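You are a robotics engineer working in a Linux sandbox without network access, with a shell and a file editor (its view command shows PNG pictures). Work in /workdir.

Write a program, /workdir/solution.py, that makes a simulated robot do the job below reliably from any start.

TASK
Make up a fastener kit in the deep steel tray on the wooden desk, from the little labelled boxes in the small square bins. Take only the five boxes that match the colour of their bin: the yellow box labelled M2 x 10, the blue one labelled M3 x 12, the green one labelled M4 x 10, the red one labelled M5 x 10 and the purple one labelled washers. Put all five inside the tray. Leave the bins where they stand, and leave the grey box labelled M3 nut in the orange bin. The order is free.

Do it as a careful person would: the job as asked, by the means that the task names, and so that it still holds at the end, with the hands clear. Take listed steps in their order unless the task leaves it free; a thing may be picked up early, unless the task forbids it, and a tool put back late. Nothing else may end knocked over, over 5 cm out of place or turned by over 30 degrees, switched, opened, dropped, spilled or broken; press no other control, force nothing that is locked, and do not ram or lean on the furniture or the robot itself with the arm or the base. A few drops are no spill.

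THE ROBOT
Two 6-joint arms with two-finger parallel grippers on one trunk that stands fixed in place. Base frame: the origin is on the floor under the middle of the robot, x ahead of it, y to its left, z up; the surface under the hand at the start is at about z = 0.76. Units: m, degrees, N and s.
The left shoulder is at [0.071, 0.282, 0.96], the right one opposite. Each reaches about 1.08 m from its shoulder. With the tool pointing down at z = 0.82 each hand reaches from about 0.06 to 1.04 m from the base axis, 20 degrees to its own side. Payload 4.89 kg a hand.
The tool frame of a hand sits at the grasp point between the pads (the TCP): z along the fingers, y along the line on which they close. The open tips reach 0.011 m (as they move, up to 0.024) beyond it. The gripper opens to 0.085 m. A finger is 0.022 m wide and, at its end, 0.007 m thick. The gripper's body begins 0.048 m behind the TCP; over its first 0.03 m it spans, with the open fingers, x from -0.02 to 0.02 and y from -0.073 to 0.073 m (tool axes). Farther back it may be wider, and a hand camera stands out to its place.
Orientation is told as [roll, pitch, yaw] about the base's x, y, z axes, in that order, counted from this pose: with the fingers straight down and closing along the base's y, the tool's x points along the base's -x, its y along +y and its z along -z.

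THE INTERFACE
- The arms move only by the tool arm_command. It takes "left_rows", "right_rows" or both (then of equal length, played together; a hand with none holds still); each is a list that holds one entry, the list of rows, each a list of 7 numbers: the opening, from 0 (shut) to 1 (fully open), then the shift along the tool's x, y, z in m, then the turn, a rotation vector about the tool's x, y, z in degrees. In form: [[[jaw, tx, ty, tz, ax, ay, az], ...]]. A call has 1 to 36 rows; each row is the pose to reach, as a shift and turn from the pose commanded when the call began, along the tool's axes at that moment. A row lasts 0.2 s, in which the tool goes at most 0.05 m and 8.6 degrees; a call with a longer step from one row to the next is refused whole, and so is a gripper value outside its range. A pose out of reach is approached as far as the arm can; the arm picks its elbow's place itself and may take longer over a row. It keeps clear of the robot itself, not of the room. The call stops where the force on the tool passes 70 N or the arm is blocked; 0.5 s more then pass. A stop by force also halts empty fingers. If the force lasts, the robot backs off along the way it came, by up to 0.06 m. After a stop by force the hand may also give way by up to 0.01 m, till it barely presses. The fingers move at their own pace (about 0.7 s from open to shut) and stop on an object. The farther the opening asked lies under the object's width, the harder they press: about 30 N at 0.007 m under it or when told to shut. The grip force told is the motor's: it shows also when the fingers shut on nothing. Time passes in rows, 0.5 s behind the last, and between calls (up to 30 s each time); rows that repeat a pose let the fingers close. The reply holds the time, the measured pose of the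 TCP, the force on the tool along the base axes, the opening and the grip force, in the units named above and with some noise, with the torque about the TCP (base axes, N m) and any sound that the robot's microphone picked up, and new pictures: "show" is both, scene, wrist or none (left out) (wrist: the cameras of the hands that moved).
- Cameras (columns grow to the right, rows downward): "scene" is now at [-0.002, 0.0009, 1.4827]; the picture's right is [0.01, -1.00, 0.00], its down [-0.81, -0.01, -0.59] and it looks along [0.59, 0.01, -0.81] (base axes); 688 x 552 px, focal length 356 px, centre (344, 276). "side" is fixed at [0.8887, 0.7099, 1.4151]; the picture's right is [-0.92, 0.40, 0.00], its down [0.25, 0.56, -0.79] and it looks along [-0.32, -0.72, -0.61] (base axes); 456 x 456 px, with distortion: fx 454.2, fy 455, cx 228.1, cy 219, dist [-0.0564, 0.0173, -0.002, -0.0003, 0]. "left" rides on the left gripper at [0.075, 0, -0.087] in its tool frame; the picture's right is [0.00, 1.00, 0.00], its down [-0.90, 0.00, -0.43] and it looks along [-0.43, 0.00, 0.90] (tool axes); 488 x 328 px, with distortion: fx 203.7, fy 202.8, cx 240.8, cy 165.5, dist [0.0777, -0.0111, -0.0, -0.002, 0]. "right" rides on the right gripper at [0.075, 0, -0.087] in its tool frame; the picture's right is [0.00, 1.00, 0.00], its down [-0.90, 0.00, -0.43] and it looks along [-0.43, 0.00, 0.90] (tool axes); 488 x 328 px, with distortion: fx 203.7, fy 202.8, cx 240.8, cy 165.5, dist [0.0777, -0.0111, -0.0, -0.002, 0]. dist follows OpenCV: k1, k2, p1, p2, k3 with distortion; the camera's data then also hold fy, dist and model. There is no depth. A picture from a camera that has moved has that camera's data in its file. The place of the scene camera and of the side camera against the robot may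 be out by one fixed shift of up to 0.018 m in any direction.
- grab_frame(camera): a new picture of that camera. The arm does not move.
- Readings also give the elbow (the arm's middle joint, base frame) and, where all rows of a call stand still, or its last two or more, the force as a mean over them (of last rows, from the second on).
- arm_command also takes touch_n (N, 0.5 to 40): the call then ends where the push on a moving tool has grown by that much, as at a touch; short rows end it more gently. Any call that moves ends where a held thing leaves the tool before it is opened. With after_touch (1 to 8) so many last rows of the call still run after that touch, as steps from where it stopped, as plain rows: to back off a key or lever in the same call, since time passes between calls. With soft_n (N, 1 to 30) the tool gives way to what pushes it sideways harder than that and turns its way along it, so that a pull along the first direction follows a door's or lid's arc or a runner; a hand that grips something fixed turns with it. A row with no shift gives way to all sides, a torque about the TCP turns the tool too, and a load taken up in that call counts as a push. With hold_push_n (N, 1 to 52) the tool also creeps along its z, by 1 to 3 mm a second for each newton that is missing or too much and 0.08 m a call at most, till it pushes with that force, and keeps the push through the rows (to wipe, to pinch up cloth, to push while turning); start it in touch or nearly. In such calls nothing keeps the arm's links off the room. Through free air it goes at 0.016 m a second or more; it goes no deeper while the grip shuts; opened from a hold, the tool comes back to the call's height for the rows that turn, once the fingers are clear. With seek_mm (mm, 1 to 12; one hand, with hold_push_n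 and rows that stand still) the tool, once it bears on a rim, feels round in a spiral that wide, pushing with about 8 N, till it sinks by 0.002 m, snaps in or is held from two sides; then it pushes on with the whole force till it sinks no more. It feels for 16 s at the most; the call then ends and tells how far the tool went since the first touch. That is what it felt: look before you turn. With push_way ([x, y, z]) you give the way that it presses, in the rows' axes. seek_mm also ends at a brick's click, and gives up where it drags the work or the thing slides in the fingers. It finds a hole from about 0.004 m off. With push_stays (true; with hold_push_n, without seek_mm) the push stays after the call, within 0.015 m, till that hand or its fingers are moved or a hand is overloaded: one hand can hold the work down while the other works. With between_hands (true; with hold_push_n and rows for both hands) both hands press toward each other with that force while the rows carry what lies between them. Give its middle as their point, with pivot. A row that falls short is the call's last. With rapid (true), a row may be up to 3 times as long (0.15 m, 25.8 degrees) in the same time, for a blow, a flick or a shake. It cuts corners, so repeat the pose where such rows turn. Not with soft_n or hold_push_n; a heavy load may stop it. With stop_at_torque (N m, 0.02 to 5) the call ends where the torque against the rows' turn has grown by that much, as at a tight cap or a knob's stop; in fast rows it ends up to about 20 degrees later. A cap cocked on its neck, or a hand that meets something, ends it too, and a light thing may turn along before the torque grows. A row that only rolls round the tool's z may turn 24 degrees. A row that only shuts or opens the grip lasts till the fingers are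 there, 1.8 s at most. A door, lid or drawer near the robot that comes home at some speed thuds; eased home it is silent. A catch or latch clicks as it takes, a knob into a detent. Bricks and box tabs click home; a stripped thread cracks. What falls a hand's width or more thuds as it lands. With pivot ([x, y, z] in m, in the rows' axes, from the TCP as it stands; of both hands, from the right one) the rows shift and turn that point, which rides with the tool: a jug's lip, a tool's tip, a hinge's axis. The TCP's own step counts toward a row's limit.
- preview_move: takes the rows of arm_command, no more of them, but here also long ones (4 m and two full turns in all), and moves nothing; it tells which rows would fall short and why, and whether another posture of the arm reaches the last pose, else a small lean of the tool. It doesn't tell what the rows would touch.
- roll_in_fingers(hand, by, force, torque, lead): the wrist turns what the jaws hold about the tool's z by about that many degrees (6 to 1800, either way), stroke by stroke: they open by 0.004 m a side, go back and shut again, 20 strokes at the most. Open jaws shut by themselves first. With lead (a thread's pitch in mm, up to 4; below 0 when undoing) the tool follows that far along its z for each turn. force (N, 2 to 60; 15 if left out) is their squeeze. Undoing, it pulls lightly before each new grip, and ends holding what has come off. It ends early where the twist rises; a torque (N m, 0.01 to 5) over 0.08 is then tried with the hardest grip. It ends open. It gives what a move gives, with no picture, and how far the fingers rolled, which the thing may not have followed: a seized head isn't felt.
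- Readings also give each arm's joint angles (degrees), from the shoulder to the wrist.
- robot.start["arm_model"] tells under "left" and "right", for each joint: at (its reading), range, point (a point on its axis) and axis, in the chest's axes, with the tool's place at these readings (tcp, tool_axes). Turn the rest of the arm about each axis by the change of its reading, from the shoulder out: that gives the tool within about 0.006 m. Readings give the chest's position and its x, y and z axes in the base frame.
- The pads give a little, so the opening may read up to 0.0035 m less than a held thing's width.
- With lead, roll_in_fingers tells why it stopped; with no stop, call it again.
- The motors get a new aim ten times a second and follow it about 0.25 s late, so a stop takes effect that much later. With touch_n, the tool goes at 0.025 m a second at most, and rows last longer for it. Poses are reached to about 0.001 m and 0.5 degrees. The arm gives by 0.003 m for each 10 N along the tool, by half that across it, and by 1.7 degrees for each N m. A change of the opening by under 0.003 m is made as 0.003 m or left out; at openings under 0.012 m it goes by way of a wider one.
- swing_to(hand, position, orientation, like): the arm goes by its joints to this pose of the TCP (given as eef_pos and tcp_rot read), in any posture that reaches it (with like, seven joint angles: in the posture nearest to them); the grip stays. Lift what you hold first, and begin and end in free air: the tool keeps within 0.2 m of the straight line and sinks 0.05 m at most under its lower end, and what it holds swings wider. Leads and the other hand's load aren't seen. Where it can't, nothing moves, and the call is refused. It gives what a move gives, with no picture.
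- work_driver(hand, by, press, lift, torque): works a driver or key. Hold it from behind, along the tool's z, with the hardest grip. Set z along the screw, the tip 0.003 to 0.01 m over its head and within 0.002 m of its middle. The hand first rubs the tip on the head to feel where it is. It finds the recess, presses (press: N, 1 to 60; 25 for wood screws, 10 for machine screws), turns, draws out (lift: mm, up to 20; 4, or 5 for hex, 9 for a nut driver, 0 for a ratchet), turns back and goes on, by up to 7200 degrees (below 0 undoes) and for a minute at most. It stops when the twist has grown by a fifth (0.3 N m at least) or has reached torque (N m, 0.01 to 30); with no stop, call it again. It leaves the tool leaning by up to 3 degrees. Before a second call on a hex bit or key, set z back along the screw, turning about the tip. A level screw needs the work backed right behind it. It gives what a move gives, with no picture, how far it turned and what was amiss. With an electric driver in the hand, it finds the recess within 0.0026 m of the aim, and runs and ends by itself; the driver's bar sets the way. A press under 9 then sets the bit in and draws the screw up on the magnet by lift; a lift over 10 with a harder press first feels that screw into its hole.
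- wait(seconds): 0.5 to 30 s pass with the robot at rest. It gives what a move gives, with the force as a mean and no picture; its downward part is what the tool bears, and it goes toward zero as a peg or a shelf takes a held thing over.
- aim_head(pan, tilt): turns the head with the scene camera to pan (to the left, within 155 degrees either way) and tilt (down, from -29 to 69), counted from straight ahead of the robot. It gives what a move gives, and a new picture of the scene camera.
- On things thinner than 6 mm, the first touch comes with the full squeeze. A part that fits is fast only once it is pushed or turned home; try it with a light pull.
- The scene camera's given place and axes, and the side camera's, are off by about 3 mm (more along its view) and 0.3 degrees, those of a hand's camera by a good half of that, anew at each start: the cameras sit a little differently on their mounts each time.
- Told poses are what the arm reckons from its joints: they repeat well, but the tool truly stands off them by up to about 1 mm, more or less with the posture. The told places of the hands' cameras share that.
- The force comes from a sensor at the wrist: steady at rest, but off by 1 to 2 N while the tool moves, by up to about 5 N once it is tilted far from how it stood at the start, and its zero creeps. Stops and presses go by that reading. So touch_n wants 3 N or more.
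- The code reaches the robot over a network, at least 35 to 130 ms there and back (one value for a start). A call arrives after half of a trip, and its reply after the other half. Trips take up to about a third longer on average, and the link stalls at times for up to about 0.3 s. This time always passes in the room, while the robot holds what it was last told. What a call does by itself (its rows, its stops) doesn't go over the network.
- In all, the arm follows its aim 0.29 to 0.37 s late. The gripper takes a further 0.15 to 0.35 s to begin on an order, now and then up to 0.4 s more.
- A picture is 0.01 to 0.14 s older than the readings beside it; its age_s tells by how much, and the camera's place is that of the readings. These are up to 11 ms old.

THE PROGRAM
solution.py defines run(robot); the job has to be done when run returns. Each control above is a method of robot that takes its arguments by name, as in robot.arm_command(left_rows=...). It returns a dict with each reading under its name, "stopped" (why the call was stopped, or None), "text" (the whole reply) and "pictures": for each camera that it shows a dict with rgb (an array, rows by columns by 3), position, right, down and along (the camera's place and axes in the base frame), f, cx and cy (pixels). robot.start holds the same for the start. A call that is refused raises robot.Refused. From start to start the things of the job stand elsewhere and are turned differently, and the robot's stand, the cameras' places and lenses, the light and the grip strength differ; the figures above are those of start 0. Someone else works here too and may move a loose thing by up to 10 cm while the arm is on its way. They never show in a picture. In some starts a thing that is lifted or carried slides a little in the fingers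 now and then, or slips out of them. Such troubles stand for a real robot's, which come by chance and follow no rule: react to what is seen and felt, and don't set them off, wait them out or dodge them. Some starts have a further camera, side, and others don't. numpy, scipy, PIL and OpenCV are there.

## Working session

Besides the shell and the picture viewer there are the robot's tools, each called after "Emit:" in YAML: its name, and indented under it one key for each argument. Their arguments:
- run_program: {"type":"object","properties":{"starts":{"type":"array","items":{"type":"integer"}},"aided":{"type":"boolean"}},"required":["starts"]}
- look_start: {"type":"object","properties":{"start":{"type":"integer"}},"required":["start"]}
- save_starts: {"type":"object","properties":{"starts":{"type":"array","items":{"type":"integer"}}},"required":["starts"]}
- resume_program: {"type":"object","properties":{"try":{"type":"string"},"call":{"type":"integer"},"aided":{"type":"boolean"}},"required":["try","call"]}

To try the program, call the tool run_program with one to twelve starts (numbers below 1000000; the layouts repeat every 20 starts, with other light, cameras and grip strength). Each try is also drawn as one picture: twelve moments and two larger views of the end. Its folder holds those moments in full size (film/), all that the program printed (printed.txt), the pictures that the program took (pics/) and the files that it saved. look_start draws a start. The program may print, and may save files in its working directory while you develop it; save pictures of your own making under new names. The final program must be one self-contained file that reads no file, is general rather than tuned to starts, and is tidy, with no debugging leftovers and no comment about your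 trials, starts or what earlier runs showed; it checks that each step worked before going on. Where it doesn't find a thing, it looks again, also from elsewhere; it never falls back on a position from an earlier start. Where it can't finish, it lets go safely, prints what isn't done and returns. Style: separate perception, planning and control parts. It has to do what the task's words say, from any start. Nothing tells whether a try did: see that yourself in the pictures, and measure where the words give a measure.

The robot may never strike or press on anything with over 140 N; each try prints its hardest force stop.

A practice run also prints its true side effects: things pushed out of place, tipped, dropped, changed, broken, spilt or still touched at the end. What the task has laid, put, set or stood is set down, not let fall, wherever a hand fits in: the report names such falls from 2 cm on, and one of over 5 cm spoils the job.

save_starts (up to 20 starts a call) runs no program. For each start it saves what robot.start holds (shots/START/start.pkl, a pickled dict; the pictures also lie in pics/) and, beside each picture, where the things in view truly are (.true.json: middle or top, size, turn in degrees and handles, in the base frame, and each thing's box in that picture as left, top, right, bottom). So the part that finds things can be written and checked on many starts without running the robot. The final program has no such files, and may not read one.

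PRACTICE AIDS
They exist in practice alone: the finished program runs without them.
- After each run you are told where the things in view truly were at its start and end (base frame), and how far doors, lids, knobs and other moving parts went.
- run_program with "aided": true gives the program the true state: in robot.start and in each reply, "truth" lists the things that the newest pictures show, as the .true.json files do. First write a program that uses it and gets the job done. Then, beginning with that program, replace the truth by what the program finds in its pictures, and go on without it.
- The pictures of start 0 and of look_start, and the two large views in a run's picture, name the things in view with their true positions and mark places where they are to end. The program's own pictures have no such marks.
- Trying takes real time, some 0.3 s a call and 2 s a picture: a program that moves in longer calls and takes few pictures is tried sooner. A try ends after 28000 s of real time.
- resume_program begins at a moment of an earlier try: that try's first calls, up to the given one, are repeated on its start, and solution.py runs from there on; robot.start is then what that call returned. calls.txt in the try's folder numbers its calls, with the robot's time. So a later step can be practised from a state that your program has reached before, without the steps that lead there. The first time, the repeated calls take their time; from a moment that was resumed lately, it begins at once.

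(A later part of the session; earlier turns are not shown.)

Emit:
run_program:
  starts: [1,2,3,4,5,6]
  aided: true

```text
start 1: the program ran to its end; ended at 166 s after 87 calls; force stops 0; side effects: none; picture: runs/004_start1/film.png
truly, at the start (base frame, m): screw box middle [0.68, 0.29, 0.776], turned -90.0 degrees; ultrasonic tank middle [0.778, 0.076, 0.795], turned -79.0 degrees; screw box middle [0.82, 0.29, 0.776], turned -90.0 degrees; screw box middle [0.68, -0.09, 0.776], turned -90.0 degrees; screw box middle [0.68, -0.23, 0.776], turned -90.0 degrees; washer box middle [0.8, -0.16, 0.776], turned -90.0 degrees; nut box middle [0.67, 0.43, 0.776], turned -90.0 degrees; printed bin middle [0.68, -0.23, 0.78], turned -90.0 degrees; printed bin middle [0.68, 0.29, 0.78], turned -90.0 degrees; printed bin middle [0.68, -0.09, 0.78], turned -90.0 degrees; printed bin middle [0.8, -0.16, 0.78], turned -90.0 degrees; printed bin middle [0.67, 0.43, 0.78], turned -90.0 degrees; driver board middle [0.905, -0.26, 0.764], turned -82.0 degrees; printed bin middle [0.82, 0.29, 0.78], turned -90.0 degrees; lithium cell middle [0.898, -0.381, 0.769], turned -85.0 degrees; solder reel middle [0.912, -0.16, 0.796], turned -90.0 degrees
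truly, at the end (base frame, m): screw box middle [0.795, 0.138, 0.776], turned -168.0 degrees; ultrasonic tank middle [0.778, 0.076, 0.795], turned -79.0 degrees; screw box middle [0.816, 0.023, 0.776], turned -171.0 degrees; screw box middle [0.737, 0.127, 0.776], turned 12.0 degrees; screw box middle [0.762, 0.013, 0.776], turned 10.0 degrees; washer box middle [0.778, 0.076, 0.776], turned 11.0 degrees; nut box middle [0.67, 0.43, 0.776], turned -90.0 degrees; printed bin middle [0.67, 0.43, 0.78], turned -90.0 degrees; printed bin middle [0.68, 0.29, 0.78], turned -90.0 degrees; printed bin middle [0.68, -0.23, 0.78], turned -90.0 degrees; printed bin middle [0.68, -0.09, 0.78], turned -90.0 degrees; printed bin middle [0.82, 0.29, 0.78], turned -90.0 degrees; printed bin middle [0.8, -0.16, 0.78], turned -90.0 degrees; gooseneck holder middle [0.843, 0.439, 0.801], turned -90.0 degrees; needle-nose pliers middle [0.806, 0.548, 0.765], turned -140.0 degrees; soldering iron middle [0.941, 0.513, 0.869], turned -6.0 degrees
truly, parts that move: soldering station heat dial turns from 0 (shut) to 180 (open) degrees: 0 at the start, 0 to 0 on the way, 0 at the end; soldering station power switch turns from -12 (shut) to 12 (open) degrees: -12 at the start, -12 to -12 on the way, -12 at the end
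657, 0.9409] [-0.2, -0.2, 10.7] w 0.0 gf 29.4 F [0.3, -0.6, -0.6] stop None
pushdown right t 134.0 goal [0.748  0.0888 0.794 ] at [0.7482, 0.0886, 0.7942] [-0.2, -0.1, 11.1] w 0.0 gf 29.5 F [0.6, -0.3, 0.0] stop None
push right t 136.6 goal [0.7568 0.0439 0.794 ] at [0.757, 0.044, 0.7937] [0.3, -0.2, 11.1] w 0.0 gf 29.7 F [0.2, -0.6, -0.3] stop None
pushed right t 139.9 goal [0.7938 0.0658 0.94  ] at [0.7945, 0.0653, 0.9405] [0.0, 0.1, 10.7] w 0.0443 gf 0.0 F [0.2, -0.2, -0.6] stop None
   MOVED red [0.755, 0.053, 0.776] 11.0 -> [0.762, 0.013, 0.776] 10.0 0 t 139.9
   SLOT red (1, -1) 0.0588 -0.0277 -1.0
look purple right t 143.2 goal [ 0.8  -0.16  0.88] at [0.8004, -0.1595, 0.8798] [0.2, 0.2, -90.0] w 0.0443 gf 0.0 F [0.2, -0.2, -0.4] stop None
near purple right t 144.4 goal [ 0.8  -0.16  0.83] at [0.8001, -0.1606, 0.8302] [0.0, 0.1, -89.9] w 0.0443 gf 0.1 F [-0.4, -0.7, -0.5] stop None
down right t 146.6 goal [ 0.8   -0.16   0.792] at [0.8, -0.1602, 0.7917] [0.0, 0.1, -89.9] w 0.0443 gf 0.0 F [0.0, -0.3, -0.5] stop None
grip right t 148.6 goal [ 0.8    -0.1602  0.7917] at [0.8, -0.1603, 0.7917] [0.0, 0.1, -89.9] w 0.0374 gf 36.9 F [-0.3, -0.3, -0.2] stop None
lift right t 149.9 goal [ 0.8   -0.16   0.885] at [0.8001, -0.1592, 0.8843] [0.0, 0.1, -89.9] w 0.0374 gf 36.9 F [0.4, -0.6, -1.3] stop None
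   inhand purple [ 0.0002 -0.0001  0.0153] tilt 0
trayview right t 153.2 goal [0.7938 0.0658 0.94  ] at [0.7931, 0.0658, 0.9401] [-0.1, -0.1, 11.2] w 0.0374 gf 36.4 F [0.3, -0.7, -1.0] stop None
   inhand purple [0.0001 0.0002 0.0161] tilt 0
hover right t 154.3 goal [0.778 0.076 0.872] at [0.7778, 0.0762, 0.8721] [-0.1, 0.0, 11.0] w 0.0374 gf 36.1 F [0.1, -0.4, -0.9] stop None
   inhand purple [-0.0002 -0.0002  0.0161] tilt 0
set right t 158.6 goal [0.778 0.076 0.785] at [0.778, 0.0764, 0.7917] [0.0, 0.1, 11.0] w 0.0374 gf 37.2 F [-0.1, -0.4, 1.1] stop stopped in row 3 (right hand): the force on the tool changed by as much as was asked; the commanded pose now lies on the row's line, as far along as the tool got
   inhand purple [ 0.     -0.0004  0.0157] tilt 0
open right t 160.3 goal [0.778  0.0764 0.7917] at [0.778, 0.0764, 0.7916] [0.0, 0.1, 11.0] w 0.0457 gf 0.1 F [0.2, -0.1, 0.3] stop None
after right t 162.8 goal [0.7938 0.0658 0.94  ] at [0.7938, 0.0657, 0.94] [0.0, 0.1, 11.0] w 0.0457 gf 0.1 F [0.7, -0.4, -0.3] stop None
end right t 165.7 goal [ 0.58 -0.3   1.05] at [0.5788, -0.2999, 1.0501] [0.4, 0.0, -0.1] w 0.0457 gf 0.1 F [0.0, -0.3, -0.3] stop None

start 2: the program ran to its end; ended at 155 s after 87 calls; force stops 0; side effects: screws was dropped, not set down; screws was dropped, not set down; screw box was let fall 10 cm into its place; screw box was let fall 11 cm into its place; picture: runs/004_start2/film.png
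truly, at the start (base frame, m): screw box middle [0.68, 0.29, 0.776], turned -90.0 degrees; ultrasonic tank middle [0.719, 0.078, 0.795], turned 177.0 degrees; screw box middle [0.82, 0.29, 0.776], turned -90.0 degrees; screw box middle [0.68, -0.09, 0.776], turned -90.0 degrees; screw box middle [0.68, -0.23, 0.776], turned -90.0 degrees; washer box middle [0.8, -0.16, 0.776], turned -90.0 degrees; nut box middle [0.67, 0.43, 0.776], turned -90.0 degrees; printed bin middle [0.68, -0.23, 0.78], turned -90.0 degrees; printed bin middle [0.68, 0.29, 0.78], turned -90.0 degrees; printed bin middle [0.68, -0.09, 0.78], turned -90.0 degrees; printed bin middle [0.8, -0.16, 0.78], turned -90.0 degrees; printed bin middle [0.67, 0.43, 0.78], turned -90.0 degrees; printed bin middle [0.82, 0.29, 0.78], turned -90.0 degrees
truly, at the end (base frame, m): screw box middle [0.698, 0.158, 0.779], turned -4.0 degrees; ultrasonic tank middle [0.719, 0.077, 0.795], turned 177.0 degrees; screw box middle [0.766, 0.15, 0.779], turned -6.0 degrees; screw box middle [0.777, 0.046, 0.776], turned -92.0 degrees; screw box middle [0.659, 0.053, 0.776], turned -94.0 degrees; washer box middle [0.719, 0.077, 0.776], turned -93.0 degrees; nut box middle [0.67, 0.43, 0.776], turned -90.0 degrees; printed bin middle [0.67, 0.43, 0.78], turned -90.0 degrees; printed bin middle [0.68, -0.23, 0.78], turned -90.0 degrees; printed bin middle [0.68, 0.29, 0.78], turned -90.0 degrees; printed bin middle [0.68, -0.09, 0.78], turned -90.0 degrees; printed bin middle [0.82, 0.29, 0.78], turned -90.0 degrees; printed bin middle [0.8, -0.16, 0.78], turned -90.0 degrees; gooseneck holder middle [0.843, 0.439, 0.801], turned -90.0 degrees; needle-nose pliers middle [0.806, 0.548, 0.765], turned -140.0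 degrees; soldering iron middle [0.941, 0.513, 0.869], turned -6.0 degrees
truly, parts that move: soldering station heat dial turns from 0 (shut) to 180 (open) degrees: 0 at the start, 0 to 0 on the way, 0 at the end; soldering station power switch turns from -12 (shut) to 12 (open) degrees: -12 at the start, -12 to -12 on the way, -12 at the end
, 0.9399] [-0.2, -0.2, -93.1] w 0.0 gf 30.3 F [-0.2, 0.0, 0.4] stop None
pushdown right t 123.7 goal [0.7364 0.0491 0.794 ] at [0.7368, 0.0491, 0.7939] [0.3, 0.1, -93.2] w 0.0 gf 31.1 F [-0.2, -1.2, 1.1] stop None
push right t 126.4 goal [0.6901 0.0515 0.794 ] at [0.6899, 0.0506, 0.7937] [-0.2, 0.0, -92.7] w 0.0 gf 30.9 F [0.6, 0.1, 1.1] stop None
pushed right t 130.8 goal [0.7166 0.0321 0.94  ] at [0.7178, 0.0321, 0.9402] [-0.1, 0.2, -93.0] w 0.044 gf 0.0 F [-0.3, 0.4, 0.7] stop None
   MOVED red [0.7, 0.051, 0.776] -93.0 -> [0.659, 0.053, 0.776] -94.0 0 t 130.8
   SLOT red (1, 1) 0.0587 0.0271 -1.0
look purple right t 132.8 goal [ 0.8  -0.16  0.88] at [0.7996, -0.1608, 0.8805] [-0.2, 0.0, -90.2] w 0.044 gf 0.1 F [0.3, 0.1, 0.8] stop None
near purple right t 134.0 goal [ 0.8  -0.16  0.83] at [0.7999, -0.16, 0.8296] [0.2, 0.0, -89.9] w 0.044 gf 0.0 F [0.1, -0.4, 0.6] stop None
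down right t 136.3 goal [ 0.8   -0.16   0.792] at [0.8002, -0.1596, 0.7923] [0.3, 0.0, -89.9] w 0.044 gf 0.0 F [0.4, -0.7, 1.8] stop None
grip right t 138.1 goal [ 0.8002 -0.1596  0.7923] at [0.8002, -0.1596, 0.7923] [0.3, 0.0, -89.9] w 0.0376 gf 41.8 F [0.6, -0.9, 1.6] stop None
lift right t 139.5 goal [ 0.8   -0.16   0.885] at [0.7994, -0.1605, 0.8845] [0.2, 0.0, -89.9] w 0.0376 gf 41.3 F [0.0, 0.1, -0.8] stop None
   inhand purple [-0.0005  0.0005  0.0165] tilt 0
trayview right t 141.6 goal [0.7166 0.0321 0.94  ] at [0.7175, 0.0329, 0.9395] [0.2, -0.1, -93.0] w 0.0376 gf 41.7 F [0.3, -0.5, 0.2] stop None
   inhand purple [0.0002 0.0004 0.0165] tilt 0
hover right t 143.0 goal [0.719 0.077 0.872] at [0.7188, 0.0762, 0.8726] [-0.1, 0.0, -93.0] w 0.0376 gf 41.0 F [0.3, -0.6, -0.5] stop None
   inhand purple [-0.0002  0.0002  0.0166] tilt 0
set right t 147.4 goal [0.719 0.077 0.785] at [0.719, 0.0773, 0.7924] [-0.1, -0.1, -93.0] w 0.0376 gf 41.4 F [0.0, -0.9, 1.8] stop stopped in row 3 (right hand): the force on the tool changed by as much as was asked; the commanded pose now lies on the row's line, as far along as the tool got
   inhand purple [-0.0003  0.      0.0164] tilt 0
open right t 149.2 goal [0.719  0.0773 0.7924] at [0.719, 0.0773, 0.7923] [-0.1, -0.1, -93.0] w 0.0456 gf 0.1 F [0.1, -0.5, 0.9] stop None
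after right t 151.8 goal [0.7166 0.0321 0.94  ] at [0.7165, 0.0317, 0.9398] [-0.1, 0.2, -93.0] w 0.0456 gf 0.2 F [-0.1, -0.5, 0.9] stop None
end right t 155.0 goal [ 0.58 -0.3   1.05] at [0.5798, -0.2992, 1.0506] [0.2, -0.3, -0.2] w 0.0456 gf 0.0 F [-0.4, -0.1, 0.7] stop None

start 3: the program ran to its end; ended at 159 s after 86 calls; force stops 0; side effects: none; picture: runs/004_start3/film.png
truly, at the start (base frame, m): screw box middle [0.73, 0.24, 0.776], turned -90.0 degrees; ultrasonic tank middle [0.726, 0.087, 0.795], turned 16.0 degrees; screw box middle [0.87, 0.24, 0.776], turned -90.0 degrees; screw box middle [0.73, -0.14, 0.776], turned -90.0 degrees; screw box middle [0.73, -0.28, 0.776], turned -90.0 degrees; washer box middle [0.85, -0.21, 0.776], turned -90.0 degrees; nut box middle [0.72, 0.38, 0.776], turned -90.0 degrees; printed bin middle [0.73, -0.28, 0.78], turned -90.0 degrees; printed bin middle [0.73, -0.14, 0.78], turned -90.0 degrees; printed bin middle [0.85, -0.21, 0.78], turned -90.0 degrees; printed bin middle [0.73, 0.24, 0.78], turned -90.0 degrees
truly, at the end (base frame, m): screw box middle [0.774, 0.131, 0.776], turned 108.0 degrees; ultrasonic tank middle [0.726, 0.087, 0.795], turned 16.0 degrees; screw box middle [0.672, 0.09, 0.776], turned 104.0 degrees; screw box middle [0.662, 0.098, 0.8], turned -75.0 degrees; screw box middle [0.677, 0.042, 0.788], turned -74.0 degrees; washer box middle [0.726, 0.087, 0.776], turned -74.0 degrees; nut box middle [0.72, 0.38, 0.776], turned -90.0 degrees; printed bin middle [0.72, 0.38, 0.78], turned -90.0 degrees; printed bin middle [0.73, -0.28, 0.78], turned -90.0 degrees; printed bin middle [0.73, 0.24, 0.78], turned -90.0 degrees; printed bin middle [0.73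, -0.14, 0.78], turned -90.0 degrees; printed bin middle [0.85, -0.21, 0.78], turned -90.0 degrees; gooseneck holder middle [0.893, 0.389, 0.801], turned -90.0 degrees; printed bin middle [0.87, 0.24, 0.78], turned -90.0 degrees; needle-nose pliers middle [0.856, 0.498, 0.765], turned -140.0 degrees; soldering iron middle [0.991, 0.463, 0.869], turned -6.0 degrees
truly, parts that move: soldering station heat dial turns from 0 (shut) to 180 (open) degrees: 0 at the start, 0 to 0 on the way, 0 at the end; soldering station power switch turns from -12 (shut) to 12 (open) degrees: -12 at the start, -12 to -12 on the way, -12 at the end
hdown right t 129.7 goal [0.7501 0.0641 0.794 ] at [0.7497, 0.0642, 0.794] [0.0, 0.4, -74.1] w 0.0 gf 32.5 F [-0.5, 0.0, -0.1] stop None
push right t 132.1 goal [0.7075 0.0518 0.794 ] at [0.708, 0.0523, 0.7945] [-0.4, 0.0, -73.7] w 0.0 gf 32.5 F [0.5, 0.5, -0.3] stop None
pushed right t 135.9 goal [0.7384 0.0437 0.94  ] at [0.7383, 0.0443, 0.9398] [-0.2, 0.0, -73.7] w 0.0448 gf 0.0 F [0.0, 0.3, -0.5] stop None
   MOVED red [0.715, 0.054, 0.789] -78.0 -> [0.677, 0.042, 0.788] -74.0 35 t 135.9
   SLOT red (-1, -1) -0.0595 -0.0298 0.0
look purple right t 138.1 goal [ 0.85 -0.21  0.88] at [0.8496, -0.2103, 0.88] [0.0, 0.1, -90.1] w 0.0448 gf 0.1 F [-1.0, -0.1, -0.1] stop None
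near purple right t 139.2 goal [ 0.85 -0.21  0.83] at [0.8505, -0.2101, 0.8304] [0.1, 0.0, -90.1] w 0.0448 gf 0.0 F [0.0, 0.0, 0.8] stop None
down right t 141.4 goal [ 0.85  -0.21   0.792] at [0.8504, -0.2101, 0.7919] [0.1, 0.0, -90.1] w 0.0448 gf 0.1 F [0.1, 0.0, 0.6] stop None
grip right t 143.8 goal [ 0.8504 -0.2101  0.7919] at [0.8504, -0.2101, 0.792] [0.1, 0.0, -90.1] w 0.0378 gf 40.4 F [0.3, 0.1, 0.8] stop None
lift right t 145.0 goal [ 0.85  -0.21   0.885] at [0.8496, -0.2103, 0.8843] [0.0, 0.0, -90.1] w 0.0378 gf 40.4 F [0.2, 0.3, -0.8] stop None
   inhand purple [0.0003 0.0004 0.0163] tilt 0
trayview right t 147.3 goal [0.7384 0.0437 0.94  ] at [0.7379, 0.0438, 0.9398] [0.2, 0.0, -73.9] w 0.0378 gf 41.1 F [0.9, 0.3, -1.1] stop None
   inhand purple [0.0002 0.0001 0.0158] tilt 0
hover right t 148.6 goal [0.726 0.087 0.872] at [0.7256, 0.0869, 0.8715] [0.2, 0.0, -73.9] w 0.0378 gf 40.1 F [0.5, 0.2, -0.5] stop None
   inhand purple [-0.      0.0004  0.0155] tilt 0
set right t 152.3 goal [0.726 0.087 0.785] at [0.7256, 0.0867, 0.8032] [0.1, 0.0, -73.9] w 0.0378 gf 40.8 F [0.0, 0.4, -0.6] stop stopped in row 3 (right hand): the force on the tool changed by as much as was asked; the commanded pose now lies on the row's line, as far along as the tool got
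   inhand purple [0.0002 0.0004 0.0212] tilt 0
open right t 154.0 goal [0.7256 0.0867 0.8032] at [0.7255, 0.0868, 0.804] [-0.4, 0.0, -73.9] w 0.0448 gf 0.2 F [-0.3, 0.3, -0.3] stop None
after right t 156.1 goal [0.7384 0.0437 0.94  ] at [0.7383, 0.0441, 0.9403] [0.1, 0.0, -74.4] w 0.0448 gf 0.0 F [0.2, 0.4, -0.2] stop None
   MOVED purple [0.726, 0.087, 0.782] -74.0 -> [0.726, 0.087, 0.776] -74.0 0 t 156.1
end right t 158.9 goal [ 0.58 -0.3   1.05] at [0.5804, -0.3005, 1.051] [-0.3, 0.0, 0.1] w 0.0448 gf 0.0 F [0.1, 0.9, 0.2] stop None

start 4: the program ran to its end; ended at 155 s after 87 calls; force stops 0; side effects: screws was dropped, not set down; screws was dropped, not set down; screw box was let fall 9 cm into its place; screw box was let fall 11 cm into its place; picture: runs/004_start4/film.png
truly, at the start (base frame, m): screw box middle [0.73, 0.29, 0.776], turned -90.0 degrees; ultrasonic tank middle [0.738, 0.147, 0.795], turned 175.0 degrees; screw box middle [0.87, 0.29, 0.776], turned -90.0 degrees; screw box middle [0.73, -0.09, 0.776], turned -90.0 degrees; screw box middle [0.73, -0.23, 0.776], turned -90.0 degrees; washer box middle [0.85, -0.16, 0.776], turned -90.0 degrees; nut box middle [0.72, 0.43, 0.776], turned -90.0 degrees; printed bin middle [0.73, -0.23, 0.78], turned -90.0 degrees; printed bin middle [0.73, -0.09, 0.78], turned -90.0 degrees; printed bin middle [0.73, 0.29, 0.78], turned -90.0 degrees; printed bin middle [0.72, 0.43, 0.78], turned -90.0 degrees
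truly, at the end (base frame, m): screw box middle [0.75, 0.317, 0.79], turned 178.0 degrees; ultrasonic tank middle [0.738, 0.147, 0.795], turned 175.0 degrees; screw box middle [0.802, 0.362, 0.772], turned 29.0 degrees; screw box middle [0.795, 0.114, 0.776], turned -94.0 degrees; screw box middle [0.676, 0.126, 0.776], turned -96.0 degrees; washer box middle [0.738, 0.147, 0.776], turned -95.0 degrees; nut box middle [0.72, 0.43, 0.776], turned -90.0 degrees; printed bin middle [0.72, 0.43, 0.78], turned -90.0 degrees; printed bin middle [0.729, 0.301, 0.78], turned -88.0 degrees; printed bin middle [0.73, -0.23, 0.78], turned -90.0 degrees; printed bin middle [0.73, -0.09, 0.78], turned -90.0 degrees; printed bin middle [0.85, -0.16, 0.78], turned -90.0 degrees; printed bin middle [0.881, 0.291, 0.78], turned -88.0 degrees; gooseneck holder middle [0.893, 0.439, 0.801], turned -90.0 degrees; needle-nose pliers middle [0.856, 0.548, 0.765], turned -140.0 degrees
truly, parts that move: soldering station power switch turns from -12 (shut) to 12 (open) degrees: -12 at the start, -12 to -12 on the way, -12 at the end; soldering station heat dial turns from 0 (shut) to 180 (open) degrees: 0 at the start, 0 to 0 on the way, 0 at the end
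7334, 0.1019, 0.9395] [0.1, 0.1, -94.9] w 0.0 gf 20.2 F [0.4, 0.3, -0.3] stop None
pushdown right t 123.7 goal [0.7534 0.1178 0.794 ] at [0.7542, 0.1172, 0.7934] [0.1, 0.1, -94.9] w 0.0 gf 20.6 F [0.3, 0.2, 0.3] stop None
push right t 126.3 goal [0.7082 0.1218 0.794 ] at [0.7079, 0.1223, 0.794] [0.1, 0.1, -94.9] w 0.0 gf 20.1 F [0.6, 0.0, 0.0] stop None
pushed right t 129.9 goal [0.7341 0.1022 0.94  ] at [0.7341, 0.1023, 0.9395] [-0.1, 0.1, -95.0] w 0.044 gf 0.1 F [0.0, 0.3, -0.3] stop None
   MOVED red [0.717, 0.121, 0.776] -95.0 -> [0.676, 0.126, 0.776] -96.0 0 t 129.9
   SLOT red (1, 1) 0.0599 0.0263 -1.0
look purple right t 132.3 goal [ 0.85 -0.16  0.88] at [0.8504, -0.1592, 0.8805] [0.1, 0.2, -89.8] w 0.044 gf 0.0 F [0.4, 0.3, 0.0] stop None
near purple right t 133.5 goal [ 0.85 -0.16  0.83] at [0.8504, -0.1605, 0.8295] [0.0, 0.1, -89.8] w 0.044 gf 0.2 F [0.3, 0.2, 0.3] stop None
down right t 135.8 goal [ 0.85  -0.16   0.792] at [0.8494, -0.1603, 0.7921] [0.0, 0.1, -89.8] w 0.044 gf 0.0 F [0.2, -0.2, 0.5] stop None
grip right t 137.6 goal [ 0.8494 -0.1603  0.7921] at [0.8494, -0.1602, 0.7922] [0.1, 0.1, -90.1] w 0.0376 gf 24.8 F [0.3, 0.1, 0.5] stop None
lift right t 138.9 goal [ 0.85  -0.16   0.885] at [0.8504, -0.1595, 0.8847] [0.0, 0.1, -90.1] w 0.0376 gf 24.6 F [0.1, 0.2, -0.8] stop None
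   inhand purple [-0.0005 -0.0004  0.0167] tilt 0
trayview right t 141.3 goal [0.7341 0.1022 0.94  ] at [0.734, 0.1027, 0.9387] [0.0, -0.2, -95.0] w 0.0376 gf 24.9 F [0.4, 0.1, -0.8] stop None
   inhand purple [ 0.0004 -0.      0.0157] tilt 0
hover right t 142.7 goal [0.738 0.147 0.872] at [0.7377, 0.1468, 0.872] [0.1, -0.2, -95.0] w 0.0376 gf 24.6 F [0.3, -0.1, -0.7] stop None
   inhand purple [ 0.0002 -0.0007  0.016 ] tilt 0
set right t 147.0 goal [0.738 0.147 0.785] at [0.7387, 0.147, 0.7921] [0.0, 0.3, -95.0] w 0.0376 gf 25.1 F [0.4, 0.2, 0.5] stop stopped in row 3 (right hand): the force on the tool changed by as much as was asked; the commanded pose now lies on the row's line, as far along as the tool got
   inhand purple [-0.0001 -0.0007  0.0161] tilt 0
open right t 148.8 goal [0.7387 0.147  0.7921] at [0.7387, 0.147, 0.7921] [-0.1, 0.3, -95.0] w 0.0448 gf 0.0 F [0.1, -0.3, 0.4] stop None
after right t 151.3 goal [0.7341 0.1022 0.94  ] at [0.7344, 0.1015, 0.9392] [0.1, -0.1, -95.0] w 0.0448 gf 0.1 F [0.2, 0.5, -0.2] stop None
end right t 154.6 goal [ 0.58 -0.3   1.05] at [0.5802, -0.3007, 1.0495] [0.1, 0.1, 0.0] w 0.0448 gf 0.1 F [0.2, 0.4, -0.2] stop None

start 5: the program ran to its end; ended at 162 s after 87 calls; force stops 0; side effects: none; picture: runs/004_start5/film.png
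truly, at the start (base frame, m): screw box middle [0.68, 0.24, 0.776], turned -90.0 degrees; ultrasonic tank middle [0.749, 0.018, 0.795], turned 72.0 degrees; screw box middle [0.82, 0.24, 0.776], turned -90.0 degrees; screw box middle [0.68, -0.14, 0.776], turned -90.0 degrees; screw box middle [0.68, -0.28, 0.776], turned -90.0 degrees; washer box middle [0.8, -0.21, 0.776], turned -90.0 degrees; nut box middle [0.67, 0.38, 0.776], turned -90.0 degrees; printed bin middle [0.68, -0.28, 0.78], turned -90.0 degrees; printed bin middle [0.8, -0.21, 0.78], turned -90.0 degrees; printed bin middle [0.68, -0.14, 0.78], turned -90.0 degrees; driver board middle [0.905, -0.31, 0.764], turned -82.0 degrees; lithium cell middle [0.898, -0.431, 0.769], turned -85.0 degrees; flux brush middle [0.865, -0.51, 0.769], turned -90.0 degrees; solder reel middle [0.912, -0.21, 0.796], turned -90.0 degrees; printed bin middle [0.68, 0.24, 0.78], turned -90.0 degrees; test cradle clamp middle [0.95, -0.543, 0.847], turned to 105.0 degrees (shut 0.0, open 105.0)
truly, at the end (base frame, m): screw box middle [0.793, 0.065, 0.776], turned 163.0 degrees; ultrasonic tank middle [0.749, 0.018, 0.795], turned 72.0 degrees; screw box middle [0.757, -0.047, 0.776], turned 161.0 degrees; screw box middle [0.74, 0.083, 0.776], turned -17.0 degrees; screw box middle [0.704, -0.03, 0.776], turned -19.0 degrees; washer box middle [0.749, 0.018, 0.776], turned -18.0 degrees; nut box middle [0.67, 0.38, 0.776], turned -90.0 degrees; printed bin middle [0.67, 0.38, 0.78], turned -90.0 degrees; printed bin middle [0.68, -0.28, 0.78], turned -90.0 degrees; printed bin middle [0.68, 0.24, 0.78], turned -90.0 degrees; printed bin middle [0.68, -0.14, 0.78], turned -90.0 degrees; printed bin middle [0.8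, -0.21, 0.78], turned -90.0 degrees; gooseneck holder middle [0.843, 0.389, 0.801], turned -90.0 degrees; printed bin middle [0.82, 0.24, 0.78], turned -90.0 degrees; needle-nose pliers middle [0.806, 0.498, 0.765], turned -140.0 degrees; soldering iron middle [0.941, 0.463, 0.869], turned -6.0 degrees
truly, parts that move: test cradle clamp turns from 0 (shut) to 105 (open) degrees: 105 at the start, 105 to 105 on the way, 105 at the end; soldering station heat dial turns from 0 (shut) to 180 (open) degrees: 0 at the start, 0 to 0 on the way, 0 at the end; soldering station power switch turns from -12 (shut) to 12 (open) degrees: -12 at the start, -12 to -12 on the way, -12 at the end
1, -0.1, -18.1] w 0.0 gf 22.1 F [-0.4, 0.2, 0.4] stop None
pushdown right t 131.8 goal [0.7283 0.0447 0.794 ] at [0.7281, 0.0451, 0.7939] [0.1, 0.5, -18.1] w 0.0 gf 22.8 F [0.1, -0.1, 1.5] stop None
push right t 134.4 goal [7.139e-01 5.000e-04 7.940e-01] at [0.7138, 0.0005, 0.7942] [-0.1, -0.2, -18.1] w 0.0 gf 22.5 F [-0.1, 0.5, 0.2] stop None
pushed right t 137.9 goal [0.7918 0.0041 0.94  ] at [0.7915, 0.0039, 0.9398] [0.3, -0.1, -17.8] w 0.0445 gf 0.1 F [0.3, 0.0, 0.4] stop None
   MOVED red [0.717, 0.01, 0.776] -18.0 -> [0.704, -0.03, 0.776] -19.0 0 t 137.9
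   SLOT red (-1, 1) -0.0596 0.028 -1.0
look purple right t 140.6 goal [ 0.8  -0.21  0.88] at [0.7985, -0.2101, 0.8814] [-0.1, 0.0, -90.3] w 0.0445 gf 0.1 F [-0.1, 0.2, 0.6] stop None
near purple right t 141.7 goal [ 0.8  -0.21  0.83] at [0.8, -0.2098, 0.8298] [-0.1, -0.1, -90.2] w 0.0445 gf 0.0 F [0.6, 0.9, 0.7] stop None
down right t 143.8 goal [ 0.8   -0.21   0.792] at [0.7999, -0.21, 0.7921] [-0.1, -0.1, -90.2] w 0.0445 gf 0.2 F [-0.9, 0.7, 0.4] stop None
grip right t 145.5 goal [ 0.7999 -0.21    0.7921] at [0.8, -0.21, 0.7922] [0.0, -0.1, -90.0] w 0.0376 gf 28.7 F [-0.6, 1.0, 0.5] stop None
lift right t 146.8 goal [ 0.8   -0.21   0.885] at [0.8005, -0.2103, 0.8843] [-0.1, -0.1, -90.0] w 0.0376 gf 28.0 F [-0.7, 0.3, -0.7] stop None
   inhand purple [ 0.0003 -0.0005  0.0163] tilt 0
trayview right t 149.4 goal [0.7918 0.0041 0.94  ] at [0.7908, 0.0046, 0.9398] [-0.2, -0.3, -18.1] w 0.0376 gf 27.8 F [0.0, 0.4, -0.7] stop None
   inhand purple [-0.0003 -0.0005  0.0158] tilt 0
hover right t 150.7 goal [0.749 0.018 0.872] at [0.7494, 0.0182, 0.8724] [0.2, 0.3, -17.8] w 0.0376 gf 28.0 F [-0.2, 0.1, 0.1] stop None
   inhand purple [ 0.0002 -0.0004  0.0164] tilt 1
set right t 154.9 goal [0.749 0.018 0.785] at [0.7495, 0.0177, 0.7924] [-0.2, -0.2, -17.8] w 0.0376 gf 27.9 F [-0.5, 0.1, 0.9] stop stopped in row 3 (right hand): the force on the tool changed by as much as was asked; the commanded pose now lies on the row's line, as far along as the tool got
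   inhand purple [0.0006 0.0002 0.0164] tilt 0
open right t 156.4 goal [0.7495 0.0177 0.7924] at [0.7495, 0.0177, 0.7923] [-0.2, -0.2, -17.8] w 0.0448 gf 0.0 F [-0.4, 0.5, -0.5] stop None
after right t 158.7 goal [0.7918 0.0041 0.94  ] at [0.7923, 0.0037, 0.9405] [-0.3, 0.3, -17.8] w 0.0448 gf 0.1 F [0.3, 0.8, 1.1] stop None
end right t 161.6 goal [ 0.58 -0.3   1.05] at [0.5782, -0.2989, 1.0488] [0.0, -0.3, -0.1] w 0.0448 gf 0.0 F [-0.1, 0.8, 0.6] stop None

start 6: the program ran to its end; ended at 143 s after 87 calls; force stops 0; side effects: screws was dropped, not set down; screws was dropped, not set down; screw box was let fall 10 cm into its place; screw box was let fall 12 cm into its place; picture: runs/004_start6/film.png
truly, at the start (base frame, m): screw box middle [0.68, 0.29, 0.776], turned -90.0 degrees; ultrasonic tank middle [0.743, 0.103, 0.795], turned -24.0 degrees; screw box middle [0.82, 0.29, 0.776], turned -90.0 degrees; screw box middle [0.68, -0.09, 0.776], turned -90.0 degrees; screw box middle [0.68, -0.23, 0.776], turned -90.0 degrees; washer box middle [0.8, -0.16, 0.776], turned -90.0 degrees; nut box middle [0.67, 0.43, 0.776], turned -90.0 degrees; printed bin middle [0.68, 0.29, 0.78], turned -90.0 degrees; printed bin middle [0.67, 0.43, 0.78], turned -90.0 degrees; printed bin middle [0.82, 0.29, 0.78], turned -90.0 degrees; printed bin middle [0.68, -0.23, 0.78], turned -90.0 degrees; printed bin middle [0.68, -0.09, 0.78], turned -90.0 degrees; gooseneck holder middle [0.843, 0.439, 0.801], turned -90.0 degrees; soldering iron middle [0.941, 0.513, 0.869], turned -6.0 degrees; printed bin middle [0.8, -0.16, 0.78], turned -90.0 degrees; iron cord middle [0.954, 0.177, 0.795]
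truly, at the end (base frame, m): screw box middle [0.704, 0.243, 0.772], turned 27.0 degrees; ultrasonic tank middle [0.742, 0.102, 0.795], turned -24.0 degrees; screw box middle [0.772, 0.24, 0.779], turned 115.0 degrees; screw box middle [0.785, 0.053, 0.776], turned -113.0 degrees; screw box middle [0.676, 0.101, 0.776], turned -115.0 degrees; washer box middle [0.742, 0.103, 0.776], turned -114.0 degrees; nut box middle [0.67, 0.43, 0.776], turned -90.0 degrees; printed bin middle [0.673, 0.316, 0.78], turned -86.0 degrees; printed bin middle [0.67, 0.43, 0.78], turned -90.0 degrees; printed bin middle [0.68, -0.23, 0.78], turned -90.0 degrees; printed bin middle [0.68, -0.09, 0.78], turned -90.0 degrees; printed bin middle [0.824, 0.293, 0.78], turned -89.0 degrees; printed bin middle [0.8, -0.16, 0.78], turned -90.0 degrees; gooseneck holder middle [0.843, 0.439, 0.801], turned -90.0 degrees; needle-nose pliers middle [0.806, 0.548, 0.765], turned -140.0 degrees; soldering iron middle [0.941, 0.513, 0.869], turned -6.0 degrees
truly, parts that move: soldering station heat dial turns from 0 (shut) to 180 (open) degrees: 0 at the start, 0 to 0 on the way, 0 at the end; soldering station power switch turns from -12 (shut) to 12 (open) degrees: -12 at the start, -12 to -12 on the way, -12 at the end
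14.0] w 0.0 gf 18.1 F [-1.4, -0.7, 0.1] stop None
pushdown right t 112.7 goal [0.7463 0.0692 0.794 ] at [0.7472, 0.0695, 0.7933] [0.1, -0.1, -114.0] w 0.0 gf 18.6 F [-0.7, -0.2, 0.1] stop None
push right t 115.2 goal [0.7054 0.0874 0.794 ] at [0.7049, 0.0876, 0.7953] [0.2, -0.1, -114.0] w 0.0 gf 18.2 F [-0.1, -0.3, 1.0] stop None
pushed right t 118.2 goal [0.7237 0.0609 0.94  ] at [0.7241, 0.0609, 0.94] [0.0, 0.0, -114.0] w 0.0448 gf 0.2 F [-0.4, 0.0, 0.0] stop None
   MOVED red [0.713, 0.084, 0.776] -114.0 -> [0.676, 0.101, 0.776] -115.0 0 t 118.2
   SLOT red (-1, -1) -0.0599 -0.0278 -1.0
look purple right t 121.1 goal [ 0.8  -0.16  0.88] at [0.7988, -0.1596, 0.8801] [0.2, 0.1, -90.4] w 0.0445 gf 0.0 F [-0.7, 0.3, 0.5] stop None
near purple right t 123.0 goal [ 0.8  -0.16  0.83] at [0.8001, -0.1602, 0.8299] [0.0, 0.0, -89.9] w 0.0445 gf 0.0 F [-0.6, 0.2, 0.2] stop None
down right t 125.1 goal [ 0.8   -0.16   0.792] at [0.7998, -0.1601, 0.7926] [0.0, 0.0, -89.9] w 0.0445 gf 0.1 F [-0.8, -0.5, -0.2] stop None
grip right t 126.8 goal [ 0.7998 -0.1601  0.7926] at [0.7998, -0.1601, 0.7927] [0.0, 0.0, -89.9] w 0.0376 gf 24.0 F [-1.0, -0.7, 0.3] stop None
lift right t 128.0 goal [ 0.8   -0.16   0.885] at [0.7998, -0.1601, 0.8851] [-0.1, 0.0, -89.9] w 0.0376 gf 23.8 F [0.4, -0.4, -0.7] stop None
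   inhand purple [0.0001 0.0002 0.0171] tilt 0
trayview right t 130.0 goal [0.7237 0.0609 0.94  ] at [0.7236, 0.0601, 0.9385] [0.1, -0.1, -113.7] w 0.0376 gf 23.3 F [0.1, -0.7, -0.4] stop None
   inhand purple [-0.0003 -0.0005  0.0165] tilt 0
hover right t 131.2 goal [0.742 0.102 0.872] at [0.7426, 0.1029, 0.8731] [0.2, 0.0, -114.1] w 0.0376 gf 24.3 F [-0.5, 0.6, -0.4] stop None
   inhand purple [0.0003 0.0003 0.0171] tilt 0
set right t 135.4 goal [0.742 0.102 0.785] at [0.742, 0.1025, 0.7923] [0.2, 0.0, -114.1] w 0.0376 gf 23.4 F [0.0, -0.3, 1.2] stop stopped in row 3 (right hand): the force on the tool changed by as much as was asked; the commanded pose now lies on the row's line, as far along as the tool got
   inhand purple [ 0.0005 -0.0003  0.0163] tilt 0
open right t 137.1 goal [0.742  0.1025 0.7923] at [0.742, 0.1025, 0.7924] [-0.3, -0.2, -114.1] w 0.0448 gf 0.0 F [-0.9, 0.4, 0.1] stop None
after right t 139.3 goal [0.7237 0.0609 0.94  ] at [0.7241, 0.0601, 0.9391] [-0.2, 0.4, -113.6] w 0.0448 gf 0.0 F [-0.2, -1.0, -0.2] stop None
end right t 143.2 goal [ 0.58 -0.3   1.05] at [0.5777, -0.2986, 1.0514] [-0.2, -0.1, -0.3] w 0.0448 gf 0.1 F [-0.3, 0.1, 0.1] stop None
```

```bash
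cd /workdir; for D in $(ls -d runs/* | tail -6); do echo "== $D"; grep -E 'MOVED|OTHER|LOST|SLOT|TILT|AFTER|Error|stopped' $D/printed.txt | grep -v 'changed by as much' | cut -c1-200 | head -30; done
```

```text
== runs/004_start1
   MOVED yellow [0.803, 0.098, 0.776] -169.0 -> [0.795, 0.138, 0.776] -168.0 0 t 36.2
   SLOT yellow (-1, 1) -0.0576 0.0285 1.0
   MOVED blue [0.809, 0.063, 0.776] -169.0 -> [0.816, 0.023, 0.776] -171.0 0 t 69.1
   SLOT blue (1, 1) 0.0593 0.0272 -2.0
   MOVED green [0.746, 0.088, 0.776] 11.0 -> [0.737, 0.127, 0.776] 12.0 0 t 105.9
   SLOT green (-1, -1) -0.0579 -0.0305 1.0
   MOVED red [0.755, 0.053, 0.776] 11.0 -> [0.762, 0.013, 0.776] 10.0 0 t 139.9
   SLOT red (1, -1) 0.0588 -0.0277 -1.0
== runs/004_start2
   MOVED yellow [0.699, 0.181, 0.887] -14.0 -> [0.698, 0.158, 0.779] -4.0 87 t 22.6
   SLOT yellow (-1, -1) 0.0252 -0.0788 89.0
   MOVED blue [0.776, 0.18, 0.887] -13.0 -> [0.766, 0.15, 0.779] -6.0 87 t 49.9
   SLOT blue (1, -1) -0.0431 -0.0754 87.0
   MOVED green [0.735, 0.048, 0.776] -93.0 -> [0.777, 0.046, 0.776] -92.0 0 t 96.8
   SLOT green (-1, 1) -0.0595 0.0279 1.0
   MOVED red [0.7, 0.051, 0.776] -93.0 -> [0.659, 0.053, 0.776] -94.0 0 t 130.8
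   SLOT red (1, 1) 0.0587 0.0271 -1.0
== runs/004_start3
   OTHER {'name': 'printed bin', 'centre': [0.72, 0.38, 0.78], 'size': [0.084, 0.084, 0.04], 'yaw': -90.0, 'tilt': 0, 'foot_top_z': [0.76, 0.8]}
   OTHER {'name': 'printed bin', 'centre': [0.87, 0.24, 0.78], 'size': [0.084, 0.084, 0.04], 'yaw': -90.0, 'tilt': 0, 'foot_top_z': [0.76, 0.8]}
   MOVED yellow [0.735, 0.119, 0.776] 106.0 -> [0.774, 0.131, 0.776] 108.0 0 t 36.5
   SLOT yellow (1, 1) 0.0583 0.0291 2.0
   MOVED blue [0.751, 0.065, 0.776] 106.0 -> [0.712, 0.1, 0.776] 106.0 0 t 71.7
   SLOT blue (1, -1) -0.0099 0.0164 0.0
   MOVED green [0.701, 0.108, 0.8] -74.0 -> [0.664, 0.097, 0.8] -74.0 0 t 103.7
   MOVED blue [0.713, 0.101, 0.776] 106.0 -> [0.675, 0.089, 0.776] 106.0 0 t 103.7
   SLOT green (-1, 1) -0.0568 0.0267 0.0
   MOVED red [0.717, 0.055, 0.8] -74.0 -> [0.715, 0.054, 0.789] -78.0 31 t 125.8
   MOVED red [0.715, 0.054, 0.789] -78.0 -> [0.677, 0.042, 0.788] -74.0 35 t 135.9
   SLOT red (-1, -1) -0.0595 -0.0298 0.0
   MOVED purple [0.726, 0.087, 0.782] -74.0 -> [0.726, 0.087, 0.776] -74.0 0 t 156.1
== runs/004_start4
   OTHER {'name': 'printed bin', 'centre': [0.87, 0.29, 0.78], 'size': [0.084, 0.084, 0.04], 'yaw': -90.0, 'tilt': 0, 'foot_top_z': [0.76, 0.8]}
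   OTHER {'name': 'printed bin', 'centre': [0.85, -0.16, 0.78], 'size': [0.084, 0.084, 0.04], 'yaw': -90.0, 'tilt': 0, 'foot_top_z': [0.76, 0.8]}
   MOVED yellow [0.732, 0.208, 0.893] -11.0 -> [0.754, 0.316, 0.79] 179.0 87 t 22.5
   OTHER {'name': 'printed bin', 'centre': [0.735, 0.299, 0.78], 'size': [0.084, 0.084, 0.04], 'yaw': -89.0, 'tilt': 0, 'foot_top_z': [0.76, 0.8]}
   SLOT yellow (-1, -1) -0.0012 -0.1698 -86.0
   MOVED yellow [0.754, 0.316, 0.79] 179.0 -> [0.75, 0.317, 0.79] 178.0 87 t 49.0
   MOVED blue [0.808, 0.207, 0.893] -11.0 -> [0.802, 0.362, 0.772] 29.0 0 t 49.0
   OTHER {'name': 'printed bin', 'centre': [0.881, 0.291, 0.78], 'size': [0.084, 0.084, 0.04], 'yaw': -88.0, 'tilt': 0, 'foot_top_z': [0.76, 0.8]}
   OTHER {'name': 'printed bin', 'centre': [0.729, 0.301, 0.78], 'size': [0.084, 0.084, 0.04], 'yaw': -88.0, 'tilt': 0, 'foot_top_z': [0.76, 0.8]}
   SLOT blue (1, -1) -0.045 -0.2198 -56.0
   MOVED green [0.753, 0.118, 0.776] -95.0 -> [0.795, 0.114, 0.776] -94.0 0 t 96.7
   SLOT green (-1, 1) -0.0597 0.0279 1.0
   MOVED red [0.717, 0.121, 0.776] -95.0 -> [0.676, 0.126, 0.776] -96.0 0 t 129.9
   SLOT red (1, 1) 0.0599 0.0263 -1.0
== runs/004_start5
   OTHER {'name': 'printed bin', 'centre': [0.67, 0.38, 0.78], 'size': [0.084, 0.084, 0.04], 'yaw': -90.0, 'tilt': 0, 'foot_top_z': [0.76, 0.8]}
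   OTHER {'name': 'printed bin', 'centre': [0.82, 0.24, 0.78], 'size': [0.084, 0.084, 0.04], 'yaw': -90.0, 'tilt': 0, 'foot_top_z': [0.76, 0.8]}
   MOVED yellow [0.781, 0.027, 0.776] 162.0 -> [0.793, 0.065, 0.776] 163.0 0 t 36.3
   SLOT yellow (1, -1) 0.0583 -0.0273 1.0
   MOVED blue [0.77, -0.008, 0.776] 162.0 -> [0.756, -0.047, 0.776] 161.0 0 t 70.1
   SLOT blue (-1, -1) -0.0597 -0.0267 -1.0
   MOVED green [0.728, 0.043, 0.776] -18.0 -> [0.74, 0.083, 0.776] -17.0 0 t 105.5
   SLOT green (1, 1) 0.059 0.0286 1.0
   MOVED red [0.717, 0.01, 0.776] -18.0 -> [0.704, -0.03, 0.776] -19.0 0 t 137.9
   SLOT red (-1, 1) -0.0596 0.028 -1.0
== runs/004_start6
   MOVED yellow [0.704, 0.179, 0.895] -14.0 -> [0.711, 0.24, 0.772] 23.0 180 t 20.7
   OTHER {'name': 'printed bin', 'centre': [0.673, 0.316, 0.78], 'size': [0.084, 0.084, 0.04], 'yaw': -86.0, 'tilt': 0, 'foot_top_z': [0.76, 0.8]}
   SLOT yellow (1, 1) -0.085 0.1121 -43.0
   MOVED yellow [0.711, 0.24, 0.772] 23.0 -> [0.704, 0.243, 0.772] 27.0 180 t 44.2
   MOVED blue [0.775, 0.179, 0.895] -13.0 -> [0.772, 0.24, 0.779] 115.0 87 t 44.2
   OTHER {'name': 'printed bin', 'centre': [0.824, 0.293, 0.78], 'size': [0.084, 0.084, 0.04], 'yaw': -89.0, 'tilt': 0, 'foot_top_z': [0.76, 0.8]}
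   SLOT blue (-1, 1) -0.0287 0.1383 49.0
   MOVED green [0.746, 0.069, 0.776] -114.0 -> [0.785, 0.053, 0.776] -113.0 0 t 88.1
   SLOT green (1, -1) 0.0592 -0.0273 1.0
   MOVED red [0.713, 0.084, 0.776] -114.0 -> [0.676, 0.101, 0.776] -115.0 0 t 118.2
   SLOT red (-1, -1) -0.0599 -0.0278 -1.0
```

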